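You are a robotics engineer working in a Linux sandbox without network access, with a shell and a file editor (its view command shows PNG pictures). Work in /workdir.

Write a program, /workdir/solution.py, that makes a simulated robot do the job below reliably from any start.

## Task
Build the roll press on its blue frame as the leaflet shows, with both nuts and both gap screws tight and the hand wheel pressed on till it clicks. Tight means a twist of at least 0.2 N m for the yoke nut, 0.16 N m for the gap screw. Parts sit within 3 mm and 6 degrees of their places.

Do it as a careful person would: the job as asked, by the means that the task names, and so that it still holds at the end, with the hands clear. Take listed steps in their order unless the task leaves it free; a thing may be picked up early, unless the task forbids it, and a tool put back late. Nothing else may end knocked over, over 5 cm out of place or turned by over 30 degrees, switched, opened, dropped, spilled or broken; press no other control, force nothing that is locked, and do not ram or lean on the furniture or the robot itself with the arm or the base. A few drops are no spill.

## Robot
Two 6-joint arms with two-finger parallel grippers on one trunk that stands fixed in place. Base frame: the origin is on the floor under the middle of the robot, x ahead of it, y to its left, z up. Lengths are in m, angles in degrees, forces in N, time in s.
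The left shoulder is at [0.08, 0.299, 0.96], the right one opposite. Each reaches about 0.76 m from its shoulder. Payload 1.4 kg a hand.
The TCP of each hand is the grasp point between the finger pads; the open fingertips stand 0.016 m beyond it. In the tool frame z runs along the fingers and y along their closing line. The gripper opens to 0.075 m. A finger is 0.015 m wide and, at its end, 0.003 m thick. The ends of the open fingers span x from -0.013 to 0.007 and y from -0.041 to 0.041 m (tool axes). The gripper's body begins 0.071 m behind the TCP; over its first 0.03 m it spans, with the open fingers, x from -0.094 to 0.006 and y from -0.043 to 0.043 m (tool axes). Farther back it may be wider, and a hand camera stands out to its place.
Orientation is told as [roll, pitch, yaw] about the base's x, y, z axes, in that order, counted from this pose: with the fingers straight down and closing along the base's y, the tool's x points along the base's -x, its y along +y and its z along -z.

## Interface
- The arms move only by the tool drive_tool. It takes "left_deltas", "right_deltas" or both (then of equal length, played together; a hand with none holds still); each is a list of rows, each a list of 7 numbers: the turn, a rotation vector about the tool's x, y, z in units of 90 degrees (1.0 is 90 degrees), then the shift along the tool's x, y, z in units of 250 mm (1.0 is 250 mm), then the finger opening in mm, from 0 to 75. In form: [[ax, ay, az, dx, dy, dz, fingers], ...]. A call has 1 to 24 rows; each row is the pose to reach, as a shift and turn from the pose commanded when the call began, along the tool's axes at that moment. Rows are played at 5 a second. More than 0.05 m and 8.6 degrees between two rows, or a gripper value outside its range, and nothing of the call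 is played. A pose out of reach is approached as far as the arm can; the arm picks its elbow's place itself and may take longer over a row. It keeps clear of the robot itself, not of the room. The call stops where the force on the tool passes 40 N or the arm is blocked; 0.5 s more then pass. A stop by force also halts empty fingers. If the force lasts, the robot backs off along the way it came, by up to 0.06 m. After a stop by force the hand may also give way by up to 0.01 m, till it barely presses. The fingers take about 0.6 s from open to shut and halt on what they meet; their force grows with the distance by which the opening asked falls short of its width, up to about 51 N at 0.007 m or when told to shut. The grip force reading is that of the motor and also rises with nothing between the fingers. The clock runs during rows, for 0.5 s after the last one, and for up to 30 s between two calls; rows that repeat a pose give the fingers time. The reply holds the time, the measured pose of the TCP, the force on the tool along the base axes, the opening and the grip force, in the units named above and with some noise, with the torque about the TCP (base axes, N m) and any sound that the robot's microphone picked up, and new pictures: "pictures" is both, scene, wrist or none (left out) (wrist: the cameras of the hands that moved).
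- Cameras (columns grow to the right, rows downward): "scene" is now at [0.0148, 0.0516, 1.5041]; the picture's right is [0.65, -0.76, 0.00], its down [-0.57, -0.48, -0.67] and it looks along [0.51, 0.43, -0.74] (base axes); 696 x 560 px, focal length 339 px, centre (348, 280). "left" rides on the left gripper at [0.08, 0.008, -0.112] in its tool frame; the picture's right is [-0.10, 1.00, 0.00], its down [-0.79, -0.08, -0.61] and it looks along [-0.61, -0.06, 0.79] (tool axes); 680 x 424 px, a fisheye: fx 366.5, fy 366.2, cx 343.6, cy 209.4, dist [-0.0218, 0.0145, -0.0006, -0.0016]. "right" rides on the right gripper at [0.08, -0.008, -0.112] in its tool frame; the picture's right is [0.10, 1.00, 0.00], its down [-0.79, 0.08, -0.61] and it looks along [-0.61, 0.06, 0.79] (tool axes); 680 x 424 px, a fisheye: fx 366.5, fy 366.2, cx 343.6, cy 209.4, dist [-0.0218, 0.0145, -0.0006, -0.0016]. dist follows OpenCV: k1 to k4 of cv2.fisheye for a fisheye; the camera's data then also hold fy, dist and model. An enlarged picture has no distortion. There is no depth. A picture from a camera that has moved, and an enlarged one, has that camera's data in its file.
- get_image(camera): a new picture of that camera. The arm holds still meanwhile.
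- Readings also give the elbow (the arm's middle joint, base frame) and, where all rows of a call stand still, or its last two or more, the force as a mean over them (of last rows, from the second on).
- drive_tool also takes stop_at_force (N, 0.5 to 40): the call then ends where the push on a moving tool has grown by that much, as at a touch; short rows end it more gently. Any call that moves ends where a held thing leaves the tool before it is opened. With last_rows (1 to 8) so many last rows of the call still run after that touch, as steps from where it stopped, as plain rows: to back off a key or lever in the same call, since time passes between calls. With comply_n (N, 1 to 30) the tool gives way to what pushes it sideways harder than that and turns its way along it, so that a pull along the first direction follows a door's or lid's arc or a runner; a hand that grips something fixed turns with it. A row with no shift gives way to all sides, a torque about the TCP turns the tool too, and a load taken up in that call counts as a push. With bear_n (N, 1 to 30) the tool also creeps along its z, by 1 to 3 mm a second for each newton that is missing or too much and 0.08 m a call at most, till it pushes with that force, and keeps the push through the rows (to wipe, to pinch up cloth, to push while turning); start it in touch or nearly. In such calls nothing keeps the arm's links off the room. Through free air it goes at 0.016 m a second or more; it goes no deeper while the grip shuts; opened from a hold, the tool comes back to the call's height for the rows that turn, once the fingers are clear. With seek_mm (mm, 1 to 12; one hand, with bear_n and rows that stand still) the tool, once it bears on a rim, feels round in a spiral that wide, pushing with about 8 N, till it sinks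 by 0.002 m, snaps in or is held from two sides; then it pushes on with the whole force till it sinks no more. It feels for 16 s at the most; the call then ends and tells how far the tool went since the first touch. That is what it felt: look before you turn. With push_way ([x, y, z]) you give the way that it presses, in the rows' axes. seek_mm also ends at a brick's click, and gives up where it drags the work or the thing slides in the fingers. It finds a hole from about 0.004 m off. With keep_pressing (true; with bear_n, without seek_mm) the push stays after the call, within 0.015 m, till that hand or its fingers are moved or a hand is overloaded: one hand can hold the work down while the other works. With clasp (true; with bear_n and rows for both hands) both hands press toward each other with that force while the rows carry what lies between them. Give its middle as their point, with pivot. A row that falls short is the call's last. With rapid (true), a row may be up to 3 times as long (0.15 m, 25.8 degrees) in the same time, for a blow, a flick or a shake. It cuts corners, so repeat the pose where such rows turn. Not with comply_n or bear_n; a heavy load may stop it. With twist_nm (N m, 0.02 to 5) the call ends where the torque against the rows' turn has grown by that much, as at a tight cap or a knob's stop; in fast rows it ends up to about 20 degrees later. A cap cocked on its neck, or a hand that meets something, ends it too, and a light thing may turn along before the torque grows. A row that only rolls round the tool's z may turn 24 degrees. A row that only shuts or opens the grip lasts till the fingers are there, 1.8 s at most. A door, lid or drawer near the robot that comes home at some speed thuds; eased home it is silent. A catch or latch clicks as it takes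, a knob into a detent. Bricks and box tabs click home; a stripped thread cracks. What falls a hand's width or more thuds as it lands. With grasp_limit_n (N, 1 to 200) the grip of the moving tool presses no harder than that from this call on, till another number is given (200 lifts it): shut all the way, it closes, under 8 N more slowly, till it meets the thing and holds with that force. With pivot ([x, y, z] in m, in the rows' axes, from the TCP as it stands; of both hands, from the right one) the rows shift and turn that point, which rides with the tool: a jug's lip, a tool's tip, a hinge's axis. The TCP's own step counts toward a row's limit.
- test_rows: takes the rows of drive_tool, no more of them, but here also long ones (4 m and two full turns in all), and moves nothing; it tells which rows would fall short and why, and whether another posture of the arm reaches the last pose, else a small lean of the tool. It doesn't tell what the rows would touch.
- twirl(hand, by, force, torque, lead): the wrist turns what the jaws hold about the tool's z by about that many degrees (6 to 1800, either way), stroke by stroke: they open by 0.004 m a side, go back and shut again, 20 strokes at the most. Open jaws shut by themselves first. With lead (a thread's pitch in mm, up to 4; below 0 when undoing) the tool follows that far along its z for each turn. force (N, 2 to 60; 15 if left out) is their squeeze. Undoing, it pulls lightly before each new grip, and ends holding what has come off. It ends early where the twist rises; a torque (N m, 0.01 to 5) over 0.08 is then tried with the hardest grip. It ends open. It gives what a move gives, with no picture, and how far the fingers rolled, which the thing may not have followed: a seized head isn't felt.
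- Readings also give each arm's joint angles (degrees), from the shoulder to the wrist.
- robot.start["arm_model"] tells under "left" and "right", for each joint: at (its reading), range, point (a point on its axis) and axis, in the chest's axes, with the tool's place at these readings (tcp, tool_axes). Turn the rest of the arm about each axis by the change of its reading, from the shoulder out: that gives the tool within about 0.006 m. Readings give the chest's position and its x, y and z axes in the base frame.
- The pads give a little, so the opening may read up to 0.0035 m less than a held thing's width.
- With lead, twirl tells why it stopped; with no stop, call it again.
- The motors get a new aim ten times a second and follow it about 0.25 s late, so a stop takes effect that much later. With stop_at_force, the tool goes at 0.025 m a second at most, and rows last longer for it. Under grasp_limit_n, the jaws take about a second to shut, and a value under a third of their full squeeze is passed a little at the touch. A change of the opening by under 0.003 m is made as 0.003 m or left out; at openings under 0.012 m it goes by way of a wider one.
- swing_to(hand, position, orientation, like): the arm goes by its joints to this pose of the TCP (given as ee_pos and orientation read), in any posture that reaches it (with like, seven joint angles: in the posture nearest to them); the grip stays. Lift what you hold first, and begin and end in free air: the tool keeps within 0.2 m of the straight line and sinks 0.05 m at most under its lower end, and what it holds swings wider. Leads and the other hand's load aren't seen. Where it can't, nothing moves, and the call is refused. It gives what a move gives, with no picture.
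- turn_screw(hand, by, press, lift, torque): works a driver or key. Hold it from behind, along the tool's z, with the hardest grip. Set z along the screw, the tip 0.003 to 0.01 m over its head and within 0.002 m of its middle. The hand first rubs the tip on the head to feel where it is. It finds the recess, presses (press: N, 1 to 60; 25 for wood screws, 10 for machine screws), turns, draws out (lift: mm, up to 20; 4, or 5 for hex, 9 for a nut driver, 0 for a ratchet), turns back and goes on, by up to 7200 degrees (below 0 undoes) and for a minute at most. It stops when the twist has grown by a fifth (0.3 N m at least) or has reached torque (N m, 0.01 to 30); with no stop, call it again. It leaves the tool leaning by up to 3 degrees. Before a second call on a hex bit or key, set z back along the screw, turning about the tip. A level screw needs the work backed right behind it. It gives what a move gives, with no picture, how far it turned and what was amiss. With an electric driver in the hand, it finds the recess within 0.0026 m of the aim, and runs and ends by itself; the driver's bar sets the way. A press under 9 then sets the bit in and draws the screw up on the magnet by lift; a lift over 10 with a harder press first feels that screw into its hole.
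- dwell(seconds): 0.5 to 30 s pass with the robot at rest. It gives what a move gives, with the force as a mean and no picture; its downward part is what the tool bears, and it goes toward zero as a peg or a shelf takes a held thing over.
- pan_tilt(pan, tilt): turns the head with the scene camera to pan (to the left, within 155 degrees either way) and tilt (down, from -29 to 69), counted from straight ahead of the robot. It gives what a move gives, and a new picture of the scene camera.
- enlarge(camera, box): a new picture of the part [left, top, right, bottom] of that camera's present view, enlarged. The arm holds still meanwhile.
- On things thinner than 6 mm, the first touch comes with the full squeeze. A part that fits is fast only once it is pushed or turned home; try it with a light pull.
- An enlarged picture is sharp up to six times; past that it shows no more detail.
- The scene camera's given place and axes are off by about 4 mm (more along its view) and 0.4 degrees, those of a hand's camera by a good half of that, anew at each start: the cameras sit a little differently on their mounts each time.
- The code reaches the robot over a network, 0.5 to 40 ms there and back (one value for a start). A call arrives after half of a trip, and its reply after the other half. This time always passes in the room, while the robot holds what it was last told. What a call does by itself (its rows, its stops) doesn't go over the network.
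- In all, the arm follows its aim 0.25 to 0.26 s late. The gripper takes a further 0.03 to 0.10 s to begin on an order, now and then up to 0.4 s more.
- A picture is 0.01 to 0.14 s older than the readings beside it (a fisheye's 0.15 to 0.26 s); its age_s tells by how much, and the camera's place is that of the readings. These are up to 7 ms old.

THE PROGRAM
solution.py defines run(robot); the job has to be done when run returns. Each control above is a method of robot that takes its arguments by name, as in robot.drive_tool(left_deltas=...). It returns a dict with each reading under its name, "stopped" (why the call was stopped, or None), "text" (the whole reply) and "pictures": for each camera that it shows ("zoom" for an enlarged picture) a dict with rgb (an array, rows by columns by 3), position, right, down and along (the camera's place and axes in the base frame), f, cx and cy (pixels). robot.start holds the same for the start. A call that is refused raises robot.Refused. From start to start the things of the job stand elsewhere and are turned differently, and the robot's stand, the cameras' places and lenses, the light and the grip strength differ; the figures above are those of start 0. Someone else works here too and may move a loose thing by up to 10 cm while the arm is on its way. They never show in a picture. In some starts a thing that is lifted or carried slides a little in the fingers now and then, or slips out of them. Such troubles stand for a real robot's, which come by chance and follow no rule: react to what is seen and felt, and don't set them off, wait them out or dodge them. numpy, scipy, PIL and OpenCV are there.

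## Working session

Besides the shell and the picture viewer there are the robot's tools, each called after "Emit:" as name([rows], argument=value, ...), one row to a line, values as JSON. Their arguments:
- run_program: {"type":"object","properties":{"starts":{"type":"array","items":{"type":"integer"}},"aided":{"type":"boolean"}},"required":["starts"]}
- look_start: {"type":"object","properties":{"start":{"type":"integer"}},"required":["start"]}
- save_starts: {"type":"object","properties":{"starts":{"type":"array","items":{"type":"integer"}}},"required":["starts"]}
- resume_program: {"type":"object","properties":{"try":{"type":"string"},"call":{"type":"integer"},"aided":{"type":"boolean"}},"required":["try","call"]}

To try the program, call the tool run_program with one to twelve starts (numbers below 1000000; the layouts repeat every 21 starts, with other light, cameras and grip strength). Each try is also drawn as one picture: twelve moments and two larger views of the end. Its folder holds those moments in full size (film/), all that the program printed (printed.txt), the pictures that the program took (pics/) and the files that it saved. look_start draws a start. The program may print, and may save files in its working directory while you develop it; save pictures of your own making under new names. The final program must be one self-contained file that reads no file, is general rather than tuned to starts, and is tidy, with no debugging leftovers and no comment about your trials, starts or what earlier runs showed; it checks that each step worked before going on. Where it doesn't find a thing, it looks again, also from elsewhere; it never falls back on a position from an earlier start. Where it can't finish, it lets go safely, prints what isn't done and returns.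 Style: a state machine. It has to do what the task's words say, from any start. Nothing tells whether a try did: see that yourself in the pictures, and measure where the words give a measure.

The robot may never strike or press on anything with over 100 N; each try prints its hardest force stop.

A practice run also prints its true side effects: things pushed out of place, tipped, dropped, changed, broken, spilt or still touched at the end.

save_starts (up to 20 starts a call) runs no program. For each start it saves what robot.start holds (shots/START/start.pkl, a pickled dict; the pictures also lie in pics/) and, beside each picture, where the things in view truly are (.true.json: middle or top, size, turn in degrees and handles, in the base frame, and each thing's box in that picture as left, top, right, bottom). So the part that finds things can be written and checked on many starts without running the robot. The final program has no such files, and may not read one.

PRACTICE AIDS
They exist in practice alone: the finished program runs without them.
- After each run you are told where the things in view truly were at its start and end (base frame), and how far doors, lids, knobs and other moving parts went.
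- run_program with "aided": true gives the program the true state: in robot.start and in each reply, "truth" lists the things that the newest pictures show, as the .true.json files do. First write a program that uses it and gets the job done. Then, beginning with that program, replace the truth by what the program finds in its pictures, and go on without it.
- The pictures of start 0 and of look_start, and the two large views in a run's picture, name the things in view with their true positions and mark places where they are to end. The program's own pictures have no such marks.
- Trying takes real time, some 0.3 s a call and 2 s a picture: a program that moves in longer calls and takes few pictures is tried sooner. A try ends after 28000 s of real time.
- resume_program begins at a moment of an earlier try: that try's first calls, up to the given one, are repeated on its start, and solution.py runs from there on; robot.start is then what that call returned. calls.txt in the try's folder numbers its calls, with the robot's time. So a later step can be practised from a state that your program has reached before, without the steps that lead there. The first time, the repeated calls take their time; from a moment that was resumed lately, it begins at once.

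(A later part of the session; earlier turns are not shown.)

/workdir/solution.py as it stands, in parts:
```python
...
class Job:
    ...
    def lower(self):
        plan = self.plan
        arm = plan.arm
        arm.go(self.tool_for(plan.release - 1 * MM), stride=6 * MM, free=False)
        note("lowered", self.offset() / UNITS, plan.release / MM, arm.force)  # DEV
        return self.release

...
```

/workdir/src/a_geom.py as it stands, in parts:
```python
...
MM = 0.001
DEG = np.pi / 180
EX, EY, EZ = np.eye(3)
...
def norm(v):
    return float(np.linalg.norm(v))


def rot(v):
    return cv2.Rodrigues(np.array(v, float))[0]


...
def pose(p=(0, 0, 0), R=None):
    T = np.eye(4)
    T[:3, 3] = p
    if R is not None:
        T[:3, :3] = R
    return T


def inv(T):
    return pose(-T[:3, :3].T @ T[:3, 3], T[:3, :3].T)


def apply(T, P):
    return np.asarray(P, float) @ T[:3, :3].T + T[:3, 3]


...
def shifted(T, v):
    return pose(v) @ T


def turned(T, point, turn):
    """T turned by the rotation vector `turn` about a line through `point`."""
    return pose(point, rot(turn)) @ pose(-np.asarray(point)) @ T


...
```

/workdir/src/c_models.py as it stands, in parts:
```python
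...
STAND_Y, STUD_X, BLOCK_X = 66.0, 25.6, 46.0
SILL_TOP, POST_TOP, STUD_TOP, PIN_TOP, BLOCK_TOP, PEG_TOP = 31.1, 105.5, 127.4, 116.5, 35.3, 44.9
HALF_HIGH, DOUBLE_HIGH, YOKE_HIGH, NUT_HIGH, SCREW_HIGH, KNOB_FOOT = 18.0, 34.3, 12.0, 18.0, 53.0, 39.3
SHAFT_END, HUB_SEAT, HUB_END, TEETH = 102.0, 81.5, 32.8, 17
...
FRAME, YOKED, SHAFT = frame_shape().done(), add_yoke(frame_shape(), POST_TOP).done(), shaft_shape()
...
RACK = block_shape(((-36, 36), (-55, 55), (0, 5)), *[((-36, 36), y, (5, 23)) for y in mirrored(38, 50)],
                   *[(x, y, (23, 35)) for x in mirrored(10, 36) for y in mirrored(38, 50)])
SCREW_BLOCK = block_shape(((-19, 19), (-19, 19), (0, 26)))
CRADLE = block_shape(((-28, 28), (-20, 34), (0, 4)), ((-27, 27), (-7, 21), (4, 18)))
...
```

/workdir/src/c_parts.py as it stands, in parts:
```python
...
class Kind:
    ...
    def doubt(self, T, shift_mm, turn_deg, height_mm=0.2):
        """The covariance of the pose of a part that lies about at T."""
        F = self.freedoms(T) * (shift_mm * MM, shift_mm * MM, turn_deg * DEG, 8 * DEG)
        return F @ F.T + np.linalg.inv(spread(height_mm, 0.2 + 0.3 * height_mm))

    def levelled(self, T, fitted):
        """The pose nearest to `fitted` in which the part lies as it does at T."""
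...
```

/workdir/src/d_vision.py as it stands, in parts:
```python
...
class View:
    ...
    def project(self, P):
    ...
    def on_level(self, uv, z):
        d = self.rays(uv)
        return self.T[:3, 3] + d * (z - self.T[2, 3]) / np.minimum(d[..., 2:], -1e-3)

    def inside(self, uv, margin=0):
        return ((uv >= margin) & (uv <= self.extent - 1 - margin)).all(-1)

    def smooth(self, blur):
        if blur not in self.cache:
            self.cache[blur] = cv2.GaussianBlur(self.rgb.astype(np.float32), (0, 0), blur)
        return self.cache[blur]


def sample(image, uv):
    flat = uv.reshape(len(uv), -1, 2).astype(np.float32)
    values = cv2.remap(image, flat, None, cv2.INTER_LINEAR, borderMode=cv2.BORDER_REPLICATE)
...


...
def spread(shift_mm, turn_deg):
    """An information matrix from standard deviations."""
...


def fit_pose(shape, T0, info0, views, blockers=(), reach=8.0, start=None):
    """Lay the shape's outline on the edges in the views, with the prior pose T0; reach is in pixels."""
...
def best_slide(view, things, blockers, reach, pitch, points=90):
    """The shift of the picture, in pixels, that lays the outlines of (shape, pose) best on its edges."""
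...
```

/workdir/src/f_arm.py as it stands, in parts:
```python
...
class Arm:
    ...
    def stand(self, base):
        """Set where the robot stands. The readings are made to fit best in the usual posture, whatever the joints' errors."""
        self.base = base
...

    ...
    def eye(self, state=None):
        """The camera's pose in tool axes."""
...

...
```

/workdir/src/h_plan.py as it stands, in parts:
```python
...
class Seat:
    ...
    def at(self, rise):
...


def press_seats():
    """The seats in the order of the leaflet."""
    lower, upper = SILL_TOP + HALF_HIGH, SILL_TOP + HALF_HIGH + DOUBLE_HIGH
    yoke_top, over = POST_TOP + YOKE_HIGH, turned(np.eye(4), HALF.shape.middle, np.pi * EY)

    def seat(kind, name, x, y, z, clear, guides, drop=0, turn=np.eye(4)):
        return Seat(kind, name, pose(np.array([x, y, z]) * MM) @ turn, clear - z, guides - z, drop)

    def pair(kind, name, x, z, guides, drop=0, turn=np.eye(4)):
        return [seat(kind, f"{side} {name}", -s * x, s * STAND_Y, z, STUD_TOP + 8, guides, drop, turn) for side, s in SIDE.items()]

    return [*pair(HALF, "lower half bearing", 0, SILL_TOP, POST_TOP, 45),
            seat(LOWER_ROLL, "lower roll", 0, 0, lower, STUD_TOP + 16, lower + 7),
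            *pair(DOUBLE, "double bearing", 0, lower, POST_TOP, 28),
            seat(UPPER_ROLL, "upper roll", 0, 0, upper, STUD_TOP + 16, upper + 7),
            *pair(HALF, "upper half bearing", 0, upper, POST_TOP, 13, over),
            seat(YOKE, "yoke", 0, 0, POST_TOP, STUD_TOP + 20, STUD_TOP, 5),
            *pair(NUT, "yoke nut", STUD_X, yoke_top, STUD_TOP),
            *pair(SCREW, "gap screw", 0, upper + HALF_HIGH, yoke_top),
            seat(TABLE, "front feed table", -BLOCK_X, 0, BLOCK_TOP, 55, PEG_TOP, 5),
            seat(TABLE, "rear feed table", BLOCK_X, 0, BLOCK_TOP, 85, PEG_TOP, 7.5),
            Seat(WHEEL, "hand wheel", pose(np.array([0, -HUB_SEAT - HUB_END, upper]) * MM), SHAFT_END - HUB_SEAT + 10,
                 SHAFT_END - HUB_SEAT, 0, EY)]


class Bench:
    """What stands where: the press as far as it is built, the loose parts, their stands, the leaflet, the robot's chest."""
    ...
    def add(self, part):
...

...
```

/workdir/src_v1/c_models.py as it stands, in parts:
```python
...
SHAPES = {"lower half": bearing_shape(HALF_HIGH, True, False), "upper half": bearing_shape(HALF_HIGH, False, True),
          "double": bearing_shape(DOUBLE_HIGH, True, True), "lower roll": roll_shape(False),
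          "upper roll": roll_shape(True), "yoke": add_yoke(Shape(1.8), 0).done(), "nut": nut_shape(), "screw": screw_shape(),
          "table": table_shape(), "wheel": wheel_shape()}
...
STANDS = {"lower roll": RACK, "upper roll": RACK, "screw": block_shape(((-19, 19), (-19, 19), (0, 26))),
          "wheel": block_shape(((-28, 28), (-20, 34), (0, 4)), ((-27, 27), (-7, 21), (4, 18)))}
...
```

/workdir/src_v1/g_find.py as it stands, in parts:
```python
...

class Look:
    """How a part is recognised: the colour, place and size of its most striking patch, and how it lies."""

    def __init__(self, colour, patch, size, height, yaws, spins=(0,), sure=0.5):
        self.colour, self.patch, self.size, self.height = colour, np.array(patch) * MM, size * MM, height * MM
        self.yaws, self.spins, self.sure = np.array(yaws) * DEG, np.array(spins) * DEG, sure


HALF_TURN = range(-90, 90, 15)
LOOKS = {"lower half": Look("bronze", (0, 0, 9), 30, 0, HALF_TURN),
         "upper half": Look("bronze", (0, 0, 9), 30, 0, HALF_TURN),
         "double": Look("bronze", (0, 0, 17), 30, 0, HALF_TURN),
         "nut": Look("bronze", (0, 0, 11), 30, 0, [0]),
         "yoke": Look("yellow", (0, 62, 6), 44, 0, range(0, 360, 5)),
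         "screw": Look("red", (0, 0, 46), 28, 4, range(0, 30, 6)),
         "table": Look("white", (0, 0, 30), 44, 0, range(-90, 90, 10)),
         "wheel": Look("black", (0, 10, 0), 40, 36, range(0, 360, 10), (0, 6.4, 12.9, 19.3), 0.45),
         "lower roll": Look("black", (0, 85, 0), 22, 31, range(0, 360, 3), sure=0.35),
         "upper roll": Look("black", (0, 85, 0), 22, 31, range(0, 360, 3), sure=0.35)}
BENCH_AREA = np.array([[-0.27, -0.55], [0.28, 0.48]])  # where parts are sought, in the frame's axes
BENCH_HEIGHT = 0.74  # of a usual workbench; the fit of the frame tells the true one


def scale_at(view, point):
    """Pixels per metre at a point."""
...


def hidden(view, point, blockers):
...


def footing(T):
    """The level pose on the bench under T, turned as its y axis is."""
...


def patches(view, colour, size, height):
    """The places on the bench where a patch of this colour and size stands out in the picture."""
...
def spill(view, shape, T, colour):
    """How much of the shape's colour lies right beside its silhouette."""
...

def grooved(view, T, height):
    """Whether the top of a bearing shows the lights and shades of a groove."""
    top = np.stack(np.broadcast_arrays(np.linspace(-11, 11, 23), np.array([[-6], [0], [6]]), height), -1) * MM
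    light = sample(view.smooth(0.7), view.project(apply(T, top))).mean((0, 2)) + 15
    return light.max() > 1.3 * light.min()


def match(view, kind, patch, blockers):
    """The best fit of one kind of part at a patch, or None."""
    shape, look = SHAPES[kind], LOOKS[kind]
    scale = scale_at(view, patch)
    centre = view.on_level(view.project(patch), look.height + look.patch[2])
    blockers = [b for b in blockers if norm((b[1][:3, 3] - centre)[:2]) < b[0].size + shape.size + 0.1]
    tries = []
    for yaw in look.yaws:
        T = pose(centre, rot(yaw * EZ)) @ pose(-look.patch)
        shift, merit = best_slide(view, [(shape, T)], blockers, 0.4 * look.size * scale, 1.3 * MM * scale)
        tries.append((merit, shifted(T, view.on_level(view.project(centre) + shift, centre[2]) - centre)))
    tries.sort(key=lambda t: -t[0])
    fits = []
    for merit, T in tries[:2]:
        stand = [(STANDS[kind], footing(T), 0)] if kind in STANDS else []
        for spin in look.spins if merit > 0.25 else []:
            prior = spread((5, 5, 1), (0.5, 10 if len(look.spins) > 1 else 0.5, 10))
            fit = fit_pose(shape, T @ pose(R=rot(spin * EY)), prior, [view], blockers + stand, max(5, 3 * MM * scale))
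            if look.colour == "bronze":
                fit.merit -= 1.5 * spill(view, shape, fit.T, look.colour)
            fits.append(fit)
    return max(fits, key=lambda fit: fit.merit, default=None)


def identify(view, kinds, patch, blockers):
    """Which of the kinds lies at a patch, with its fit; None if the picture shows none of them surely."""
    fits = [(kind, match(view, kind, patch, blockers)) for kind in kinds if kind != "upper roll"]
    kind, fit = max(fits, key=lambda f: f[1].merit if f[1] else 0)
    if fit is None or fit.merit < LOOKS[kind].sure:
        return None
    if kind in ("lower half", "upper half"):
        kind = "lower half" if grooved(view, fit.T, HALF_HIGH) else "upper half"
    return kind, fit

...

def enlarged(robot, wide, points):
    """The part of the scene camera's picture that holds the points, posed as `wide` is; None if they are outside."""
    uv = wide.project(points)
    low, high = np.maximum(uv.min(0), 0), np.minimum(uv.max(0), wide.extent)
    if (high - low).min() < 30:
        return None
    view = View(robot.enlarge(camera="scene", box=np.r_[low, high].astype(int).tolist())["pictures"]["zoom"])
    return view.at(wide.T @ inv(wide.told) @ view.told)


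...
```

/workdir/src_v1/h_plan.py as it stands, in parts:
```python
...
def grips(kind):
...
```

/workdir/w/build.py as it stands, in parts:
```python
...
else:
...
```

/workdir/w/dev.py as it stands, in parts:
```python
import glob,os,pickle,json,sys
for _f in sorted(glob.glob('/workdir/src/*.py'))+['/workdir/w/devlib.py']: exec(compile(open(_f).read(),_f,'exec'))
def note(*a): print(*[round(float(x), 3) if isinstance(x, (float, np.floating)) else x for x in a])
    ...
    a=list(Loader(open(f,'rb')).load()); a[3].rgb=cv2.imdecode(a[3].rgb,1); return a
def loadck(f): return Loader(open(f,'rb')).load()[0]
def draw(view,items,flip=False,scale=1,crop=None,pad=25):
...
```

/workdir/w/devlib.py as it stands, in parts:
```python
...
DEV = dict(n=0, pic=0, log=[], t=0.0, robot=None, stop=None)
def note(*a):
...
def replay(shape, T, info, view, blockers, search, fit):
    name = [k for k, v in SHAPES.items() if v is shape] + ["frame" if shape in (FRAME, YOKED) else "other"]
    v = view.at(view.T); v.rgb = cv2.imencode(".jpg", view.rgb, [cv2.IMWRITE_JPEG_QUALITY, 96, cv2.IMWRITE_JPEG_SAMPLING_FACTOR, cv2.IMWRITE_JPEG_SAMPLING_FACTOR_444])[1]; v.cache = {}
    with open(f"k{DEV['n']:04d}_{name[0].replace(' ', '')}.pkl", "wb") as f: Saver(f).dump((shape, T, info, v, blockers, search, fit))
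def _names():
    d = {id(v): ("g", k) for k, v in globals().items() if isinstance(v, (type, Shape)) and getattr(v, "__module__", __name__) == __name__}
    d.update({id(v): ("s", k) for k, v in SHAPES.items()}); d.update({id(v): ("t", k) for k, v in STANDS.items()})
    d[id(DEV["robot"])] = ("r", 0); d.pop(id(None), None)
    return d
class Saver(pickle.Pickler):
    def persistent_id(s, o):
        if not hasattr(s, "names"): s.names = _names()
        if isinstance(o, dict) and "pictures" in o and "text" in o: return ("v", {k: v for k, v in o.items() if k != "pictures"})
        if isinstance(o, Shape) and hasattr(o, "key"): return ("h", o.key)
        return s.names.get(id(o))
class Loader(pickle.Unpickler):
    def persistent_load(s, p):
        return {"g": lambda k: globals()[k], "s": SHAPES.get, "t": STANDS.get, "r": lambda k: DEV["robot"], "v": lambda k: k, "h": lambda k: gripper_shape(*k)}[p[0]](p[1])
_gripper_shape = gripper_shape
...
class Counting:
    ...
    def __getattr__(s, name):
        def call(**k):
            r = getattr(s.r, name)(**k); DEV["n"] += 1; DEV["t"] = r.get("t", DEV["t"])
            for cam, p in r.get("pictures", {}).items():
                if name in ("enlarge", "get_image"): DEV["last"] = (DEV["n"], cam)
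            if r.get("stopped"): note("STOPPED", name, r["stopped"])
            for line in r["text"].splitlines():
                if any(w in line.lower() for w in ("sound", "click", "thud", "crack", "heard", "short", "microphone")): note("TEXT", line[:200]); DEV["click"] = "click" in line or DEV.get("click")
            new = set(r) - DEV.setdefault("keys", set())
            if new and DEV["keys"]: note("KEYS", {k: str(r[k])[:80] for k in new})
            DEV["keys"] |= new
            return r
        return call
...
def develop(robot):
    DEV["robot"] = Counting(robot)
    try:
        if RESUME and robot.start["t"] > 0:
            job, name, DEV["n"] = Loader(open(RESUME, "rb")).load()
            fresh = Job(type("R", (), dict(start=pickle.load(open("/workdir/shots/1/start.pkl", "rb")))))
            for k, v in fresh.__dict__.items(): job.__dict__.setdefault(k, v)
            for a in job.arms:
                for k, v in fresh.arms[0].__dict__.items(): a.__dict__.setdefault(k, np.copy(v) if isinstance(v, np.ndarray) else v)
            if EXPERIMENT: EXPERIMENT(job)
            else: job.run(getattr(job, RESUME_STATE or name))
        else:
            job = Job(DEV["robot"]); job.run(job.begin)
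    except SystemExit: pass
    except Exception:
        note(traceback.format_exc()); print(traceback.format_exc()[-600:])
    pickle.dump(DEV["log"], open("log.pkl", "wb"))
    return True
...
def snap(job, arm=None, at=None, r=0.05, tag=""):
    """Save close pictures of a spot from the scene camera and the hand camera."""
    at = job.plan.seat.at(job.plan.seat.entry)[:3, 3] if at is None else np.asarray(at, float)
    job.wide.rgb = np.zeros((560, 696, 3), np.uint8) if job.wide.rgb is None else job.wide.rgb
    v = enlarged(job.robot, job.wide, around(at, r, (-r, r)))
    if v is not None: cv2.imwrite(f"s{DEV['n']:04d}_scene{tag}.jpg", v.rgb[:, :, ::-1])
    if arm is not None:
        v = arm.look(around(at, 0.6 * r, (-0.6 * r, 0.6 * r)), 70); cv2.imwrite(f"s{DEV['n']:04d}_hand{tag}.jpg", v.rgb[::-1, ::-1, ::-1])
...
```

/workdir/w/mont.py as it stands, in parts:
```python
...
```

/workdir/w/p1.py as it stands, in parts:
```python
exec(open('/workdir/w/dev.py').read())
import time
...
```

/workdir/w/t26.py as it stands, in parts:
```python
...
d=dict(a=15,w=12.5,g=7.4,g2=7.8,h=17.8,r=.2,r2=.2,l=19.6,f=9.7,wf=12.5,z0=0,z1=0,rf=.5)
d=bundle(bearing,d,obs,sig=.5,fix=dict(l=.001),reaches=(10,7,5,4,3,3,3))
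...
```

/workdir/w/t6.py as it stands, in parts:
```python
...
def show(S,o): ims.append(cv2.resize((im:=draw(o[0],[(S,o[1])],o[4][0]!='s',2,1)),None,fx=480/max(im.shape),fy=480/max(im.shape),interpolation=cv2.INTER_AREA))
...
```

View /workdir/w/leaf.png

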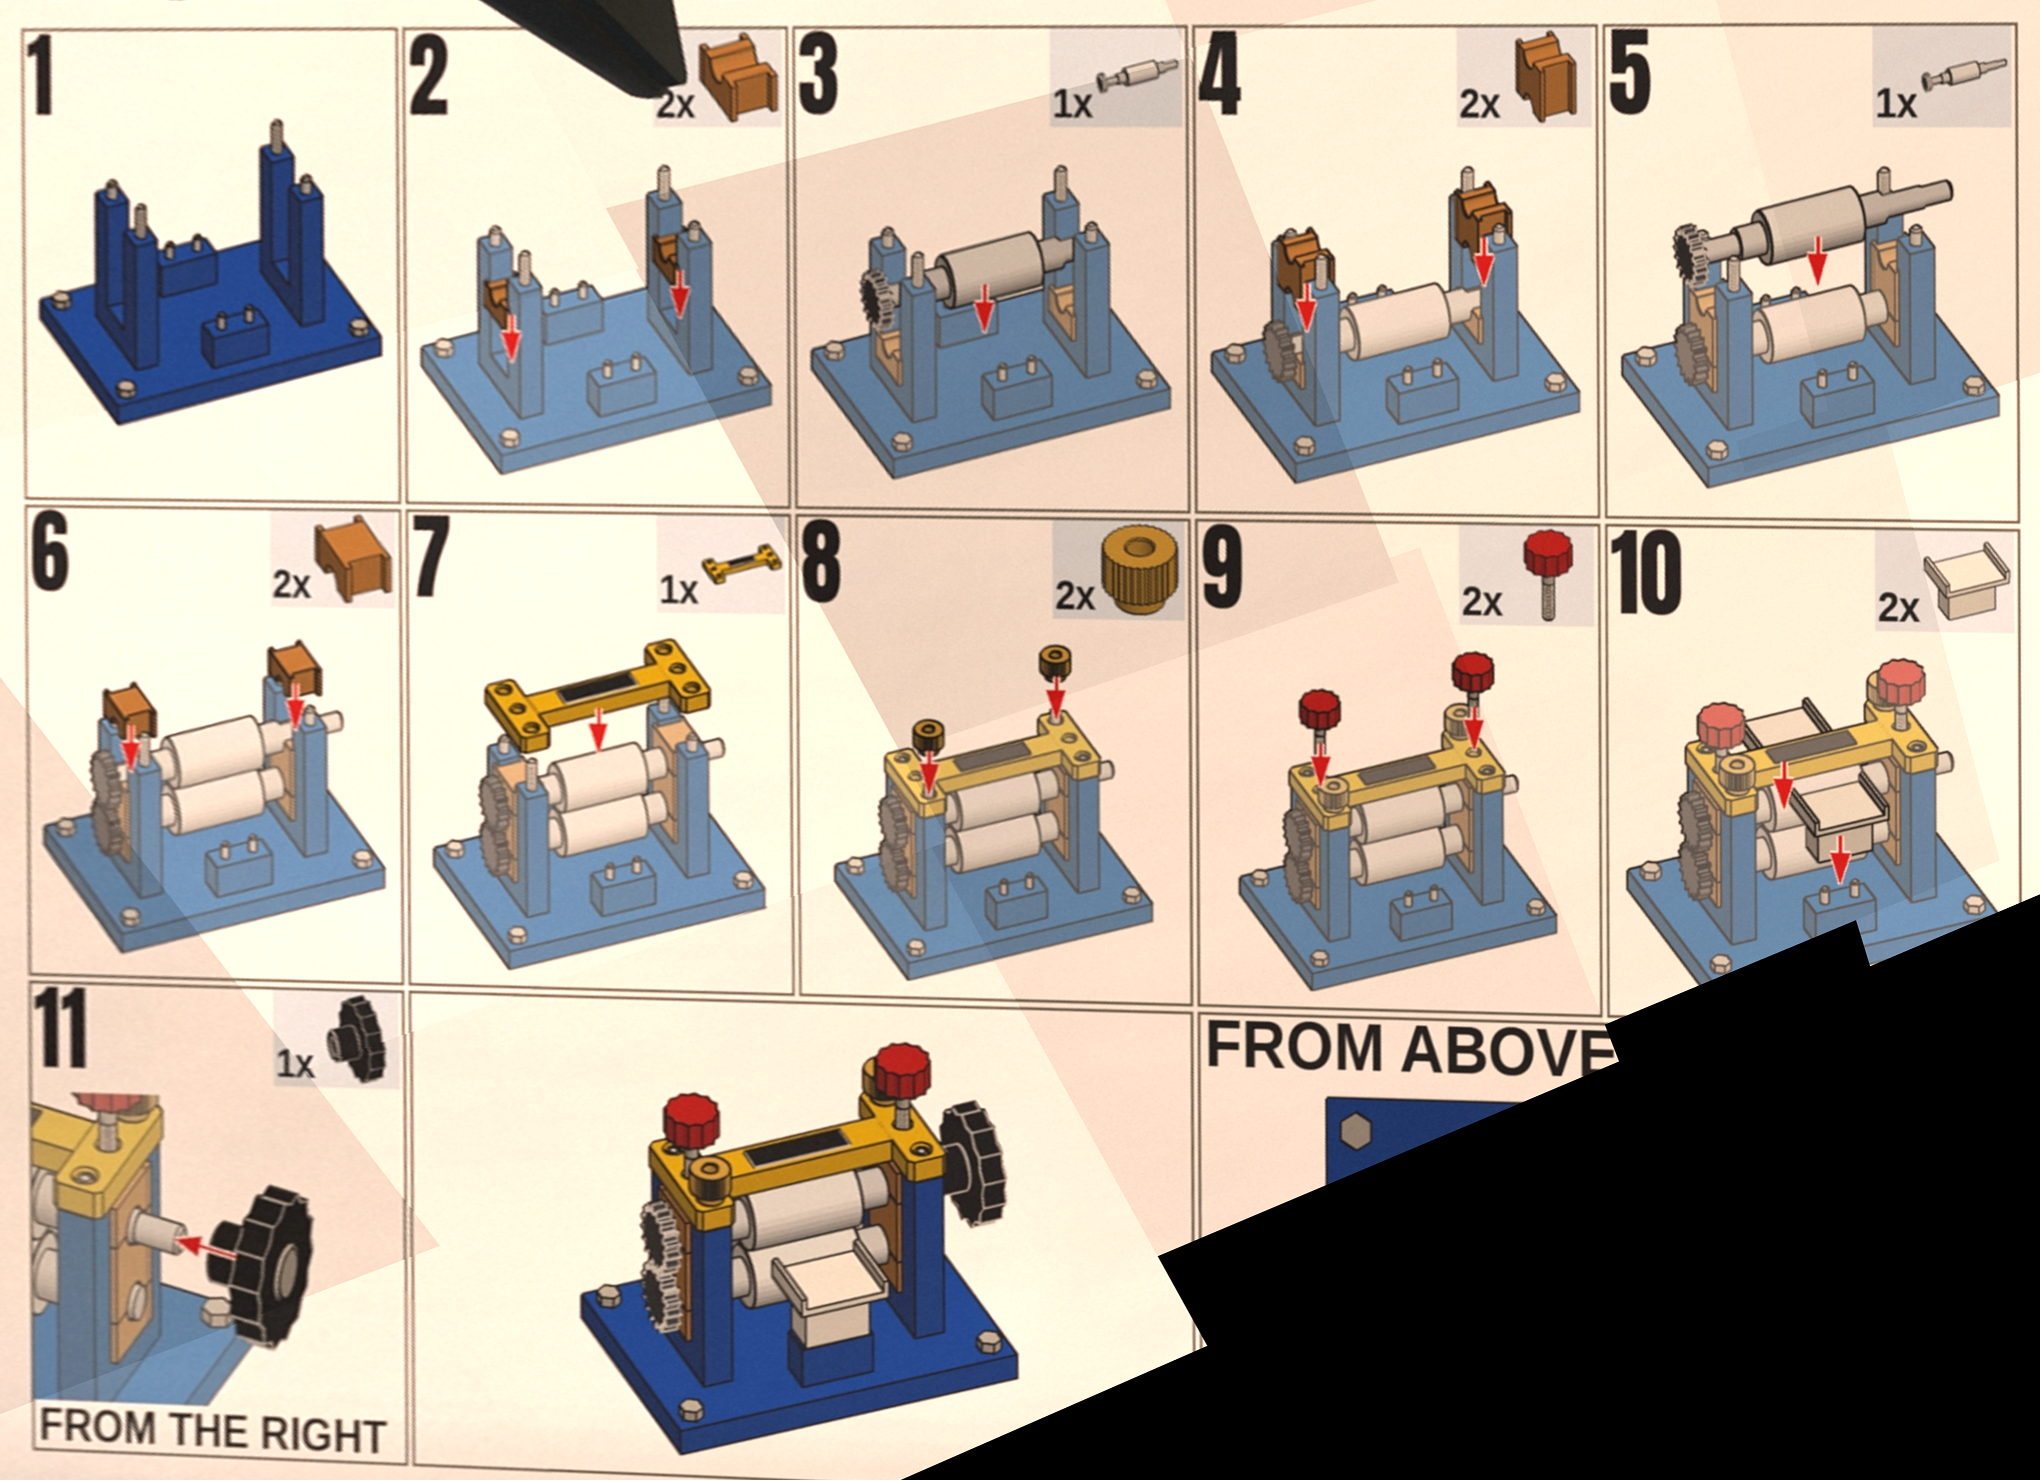

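```bash
cd /workdir && python3 - <<'E'
s=open('src/h_plan.py').read()
a='''            seat(TABLE, "front feed table", -BLOCK_X, 0, BLOCK_TOP, 55, PEG_TOP, 5),
'''
b='''            seat(TABLE, "rear feed table", BLOCK_X, 0, BLOCK_TOP, 85, PEG_TOP, 7.5),
'''
s=s.replace(a+b,b+a)
open('src/h_plan.py','w').write(s)

s=open('src/g_find.py').read()
old=s[s.index('class Look:'):s.index('BENCH_AREA =')]
new='''class Look:
    """How a kind of part is recognised: the colour, place and size of its most striking patch, the steps in which
    its turn on the bench is tried, and the merit from which a fit counts."""

    def __init__(self, colour, patch, size, step, sure=0.5):
        self.colour, self.patch, self.size, self.step, self.sure = colour, np.array(patch) * MM, size * MM, step * DEG, sure


class Part:
    """A loose part, on the bench or on a stand."""

    def __init__(self, kind, T, stand=None, merit=1.0):
        self.kind, self.T, self.stand, self.merit = kind, T, stand, merit

    def middle(self):
        return apply(self.T, self.kind.shape.middle)


GEAR = Look("black", (0, 85, 0), 22, 3, 0.33)
LOOKS = {HALF: Look("bronze", (0, 0, 9), 30, 15), DOUBLE: Look("bronze", (0, 0, 17), 30, 15), NUT: Look("bronze", (0, 0, 11), 30, 15),
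         YOKE: Look("yellow", (0, 62, 6), 44, 5), SCREW: Look("red", (0, 0, 46), 28, 10), TABLE: Look("white", (0, 0, 27), 44, 10),
         WHEEL: Look("black", (0, 10, 0), 40, 10, 0.45), LOWER_ROLL: GEAR, UPPER_ROLL: GEAR}
'''
s=s.replace(old,new)
old=s[s.index('def grooved('):s.index('def enlarged(')]
new='''def grooved(view, T, height):
    """Whether a face of a bearing shows the lights and shades of a groove."""
    face = np.stack(np.broadcast_arrays(np.linspace(-11, 11, 23), np.array([[-6], [0], [6]]), height), -1) * MM
    light = sample(view.smooth(0.7), view.project(apply(T, face))).mean((0, 2)) + 15
    return light.max() > 1.3 * light.min()


def rough_poses(view, kind, rest, patch, blockers):
    """The two poses of a lying part that suit a patch best, each with its merit."""
    look, scale = LOOKS[kind], scale_at(view, patch)
    spot = apply(rest.T, look.patch)
    centre = view.on_level(view.project(patch), spot[2])
    tries = []
    for yaw in np.arange(0, rest.period - 1e-6, look.step):
        T = pose(centre, rot(yaw * EZ)) @ pose(-spot) @ rest.T
        shift, merit = best_slide(view, [(kind.shape, T)], blockers, 0.4 * look.size * scale, 1.3 * MM * scale)
        tries.append((merit, shifted(T, view.on_level(view.project(centre) + shift, centre[2]) - centre)))
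    return sorted(tries, key=lambda t: -t[0])[:2]


def fitted_part(view, kind, rest, T, blockers):
    """The part that lies near T, with the merit of its fit. The way in which parts are laid out is the likeliest."""
    blockers = blockers + [(rest.stand, footing(T), 0)] * bool(rest.stand)
    prior, reach = np.linalg.inv(kind.doubt(T, 5, 10, 1)), max(5, 3 * MM * scale_at(view, T[:3, 3]))
    fit = max((fit_pose(kind.shape, T @ spin, prior, [view], blockers, reach) for spin in [np.eye(4)] + kind.spins), key=lambda f: f.merit)
    merit = fit.merit - (0 if rest is kind.rests[0] or (kind is HALF and abs(T[2, 2]) > 0.9) else 0.05)
    if LOOKS[kind].colour in ("bronze", "red"):
        merit -= 1.5 * spill(view, kind.shape, fit.T, LOOKS[kind].colour)
    return Part(kind, kind.levelled(T, fit.T), rest.stand, merit)


def identify(view, kinds, patch, blockers):
    """The part of one of these kinds that lies at a patch; None if the picture shows none surely."""
    blockers = [b for b in blockers if norm((b[1][:3, 3] - patch)[:2]) < b[0].size + 0.2]
    tries = [(merit, kind, rest, T) for kind in kinds for rest in kind.rests for merit, T in rough_poses(view, kind, rest, patch, blockers)]
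    least = max(0.25, 0.75 * max(t[0] for t in tries))
    parts = [fitted_part(view, *t[1:], blockers) for t in tries if t[0] > least]
    part = max(parts, key=lambda p: p.merit, default=None)
    note("   tried", [(p.kind.name[:4], p.T[2, :3].round(1).tolist(), round(p.merit, 2)) for p in sorted(parts, key=lambda p: -p.merit)[:4]]) if VERBOSE else None  # DEV
    if part is None or part.merit < LOOKS[part.kind].sure:
        return None
    if part.kind is HALF and abs(part.T[2, 2]) > 0.9:
        upright = part.T[2, 2] > 0
        if grooved(view, part.T, HALF_HIGH * upright) != upright:
            part.T = part.T @ turned(np.eye(4), HALF.shape.middle, np.pi * EY)
    return part


def long_end(view, T, blockers):
    """How well the picture shows the upper roll's long end on the roll at T; None if that end is not in view."""
    tip = apply(T, (0, -SHAFT_END * MM, 0))
    if hidden(view, tip, blockers) or not view.inside(view.project(tip), 8):
        return None
    return fit_pose(SHAFT, T, spread(1, 0.3), [view], blockers, 2 * MM * scale_at(view, tip)).share


def detect(views, kinds, blockers):
    """The parts of these kinds, and of those that look alike, that the pictures show. Each roll counts as the lower one."""
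    found = []
    for colour, size in sorted({(LOOKS[k].colour, LOOKS[k].size) for k in kinds}, key=lambda g: (-g[1], g[0])):
        rivals = [k for k in KINDS if (LOOKS[k].colour, LOOKS[k].size) == (colour, size) and k is not UPPER_ROLL]
        height = apply(rivals[0].rests[0].T, LOOKS[rivals[0]].patch)[2]
        seeds = [(view, p) for view in views for p in patches(view, colour, size, height)]
        seeds.sort(key=lambda s: np.abs(s[0].project(s[1]) / s[0].extent - 0.5).max())
        tried = []
        for view, patch in seeds:
            known = blockers + [(part.kind.shape, part.T, 2 * MM) for part in found]
            if sum(norm(patch - p) < 0.3 * size for p in tried) < 2 and not hidden(view, patch, known):
                tried.append(patch)
                found += filter(None, [identify(view, rivals, patch, blockers)])
    return sorted(found, key=lambda part: -part.merit)


'''
s=s.replace(old,new)
open('src/g_find.py','w').write(s)

s=open('w/devlib.py').read()
s=s.replace('''[k for k, v in SHAPES.items() if v is shape]''','''[k.name for k in KINDS if k.shape is shape]''')
s=s.replace('''    d.update({id(v): ("s", k) for k, v in SHAPES.items()}); d.update({id(v): ("t", k) for k, v in STANDS.items()})
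''','''    for i, k in enumerate(KINDS):
        d[id(k)] = ("K", i); d[id(k.shape)] = ("S", i)
        d.update({id(g): ("G", (i, j)) for j, g in enumerate(k.grips)})
''')
s=s.replace('''"s": SHAPES.get, "t": STANDS.get,''','''"s": OLD_SHAPES.get, "t": OLD_STANDS.get, "K": lambda i: KINDS[i], "S": lambda i: KINDS[i].shape, "G": lambda k: KINDS[k[0]].grips[k[1]],''')
s=s.replace('''"g": lambda k: globals()[k]''','''"g": lambda k: globals().get(k, Old)''')
s=s.replace('''class Saver(''','''class Old: pass
VERBOSE = False
OLD_KINDS = {"lower half": HALF, "upper half": HALF, "double": DOUBLE, "lower roll": LOWER_ROLL, "upper roll": UPPER_ROLL, "yoke": YOKE, "nut": NUT, "screw": SCREW, "table": TABLE, "wheel": WHEEL}
OLD_SHAPES = {k: v.shape for k, v in OLD_KINDS.items()}
OLD_STANDS = {"lower roll": RACK, "upper roll": RACK, "screw": SCREW_BLOCK, "wheel": CRADLE}
def converted(job):
    """An old checkpoint at a choose state, in the new classes."""
    if not job.seats or not isinstance(job.seats[0].kind, str): return job
    seats = press_seats(); done = len(seats) - len(job.seats)
    bench = Bench(job.bench.base); bench.stands = job.bench.stands
    bench.top += [T[:2, 3] for _, T in bench.stands] + [np.array([-0.2, -0.1]), np.array([-0.2, 0.1])] * (done > 0)
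    bench.press += [(s.kind.shape, s.T) for s in seats[:done]]
    for p in job.bench.parts:
        over = turned(np.eye(4), HALF.shape.middle, np.pi * EY) if p.kind == "upper half" else np.eye(4)
        bench.add(Part(OLD_KINDS[p.kind], p.T @ over, OLD_STANDS.get(p.kind)))
    job.bench, job.seats = bench, seats[done:]
    for a in job.arms: a.load = None
    return job
class Saver(''',1)
s=s.replace('''            fresh = Job(''','''            job = converted(job)
            fresh = Job(''')
s=s.replace('''job.plan.seat.at(job.plan.seat.entry)''','''job.move.seat.at(job.move.seat.entry)''')
s=s.replace('''            for line in r["text"].splitlines():
                if any(w in line.lower() for w in ("sound", "click", "thud", "crack", "heard", "short", "microphone")): note("TEXT", line[:200]); DEV["click"] = "click" in line or DEV.get("click")
            new = set(r) - DEV.setdefault("keys", set())
            if new and DEV["keys"]: note("KEYS", {k: str(r[k])[:80] for k in new})
            DEV["keys"] |= new
''','''            if r.get("heard"): note("HEARD", r["heard"])
            for line in r["text"].splitlines():
                if "short" in line.lower(): note("SHORT", line[:160])
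''')
open('w/devlib.py','w').write(s)
s=open('w/dev.py').read()
s=s.replace("def loadck(f): return Loader(open(f,'rb')).load()[0]","def loadck(f): return converted(Loader(open(f,'rb')).load()[0])")
open('w/dev.py','w').write(s)
E
mv src/j_job.py w/j_job_old.py
cat > src/j_job.py <<'E'
class Job: pass
E
cat w/p1.py | head -50; ls runs/013_start*/ | head -40 | tr '\n' ' '; grep -l "tile" w/t*.py
```

```text
exec(open('/workdir/w/dev.py').read())
import time
def trace(*a,**k): pass
F=pickle.load(open('w/frames.pkl','rb')); TR=pickle.load(open('w/truth.pkl','rb'))
NAMES={'lower roll':'lower roll','long-ended upper roll':'upper roll','press yoke':'yoke','double bearing':'double','feed table':'table','yoke nut':'nut','gap screw':'screw','hand wheel':'wheel'}
def tkind(t): return NAMES.get(t['name']) or ('lower half' if t['tilt']<90 else 'upper half')
def tpart(t,FT):
    k=tkind(t); yaw=(t['yaw']+(0 if 'roll' in k or k=='wheel' else 90))*DEG
    if 'roll' in k or k=='wheel': yaw=wrap(yaw-heading(FT),np.pi)+heading(FT)
    T=inv(FT)@pose(t['centre'],rot(yaw*EZ))@pose(-SHAPES[k].middle)
    return Part(k,T)
class R: start=pickle.load(open('shots/1/start.pkl','rb'))
def setup(L,seed=None):
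    B=Bench(inv(F[L]))
    for t in TR[L]: B.add(tpart(t,F[L]))
    arms=[Arm(R,h,B.base) for h in SIDE]
    if seed is not None:
        rng=np.random.default_rng(seed)
        for a in arms: a.state[OFFSETS]=rng.uniform(-4,4,6)*DEG
    return B,arms
def desc(T):
    z=T[:3,2]; return f"t{np.arccos(-z[2])/DEG:.0f}b{np.arctan2(z[1],z[0])/DEG:.0f}"
if __name__=='__main__':
  for L in map(int,sys.argv[1:]):
    B,arms=setup(L,L); out=[]; t0=time.time()
    for seat in press_seats():
        parts=[p for p in B.parts if p.kind==seat.kind]
        P=best_plan(arms,parts,seat,B.solids)
        if P: out.append(f"{seat.name[0]}{seat.kind[-5:]}:{P.arm.hand[0]} c{P.cost:.1f} {desc(P.give)} r{P.release*1000:.0f}"); B.parts.remove(P.part)
        else: out.append(f"{seat.name}:NONE"); B.parts.remove(parts[0])
        B.press.append((SHAPES[seat.kind],seat.T))
    print(L,round(time.time()-t0),' | '.join(out))
runs/013_start1/: cal_left0.pkl cal_left0.png cal_left1.pkl cal_left1.png cal_left2.pkl cal_left2.png cal_right0.pkl cal_right0.png cal_right1.pkl cal_right1.png cal_right2.pkl cal_right2.png calls.txt calz_left0.pkl calz_left0.png calz_left1.pkl calz_left1.png calz_left2.pkl calz_left2.png calz_right0.pkl calz_right0.png calz_right1.pkl calz_right1.png calz_right2.pkl calz_right2.png film film.png log.pkl pics printed.txt solution.py tile0.pkl tile0.png tile1.pkl tile1.png tile2.pkl tile2.png tile3.pkl tile3.png w/t5.py
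w/t9.py
```

```bash
cd /workdir; wc -l src/* w/j_job_old.py w/devlib.py w/dev.py w/build.py
```

```text
    81 src/a_geom.py
   193 src/b_shape.py
   159 src/c_models.py
   121 src/c_parts.py
   255 src/d_vision.py
    83 src/e_arm.py
   291 src/f_arm.py
   192 src/g_find.py
   328 src/h_plan.py
     1 src/j_job.py
   438 w/j_job_old.py
   108 w/devlib.py
    32 w/dev.py
    16 w/build.py
  2298 total
```

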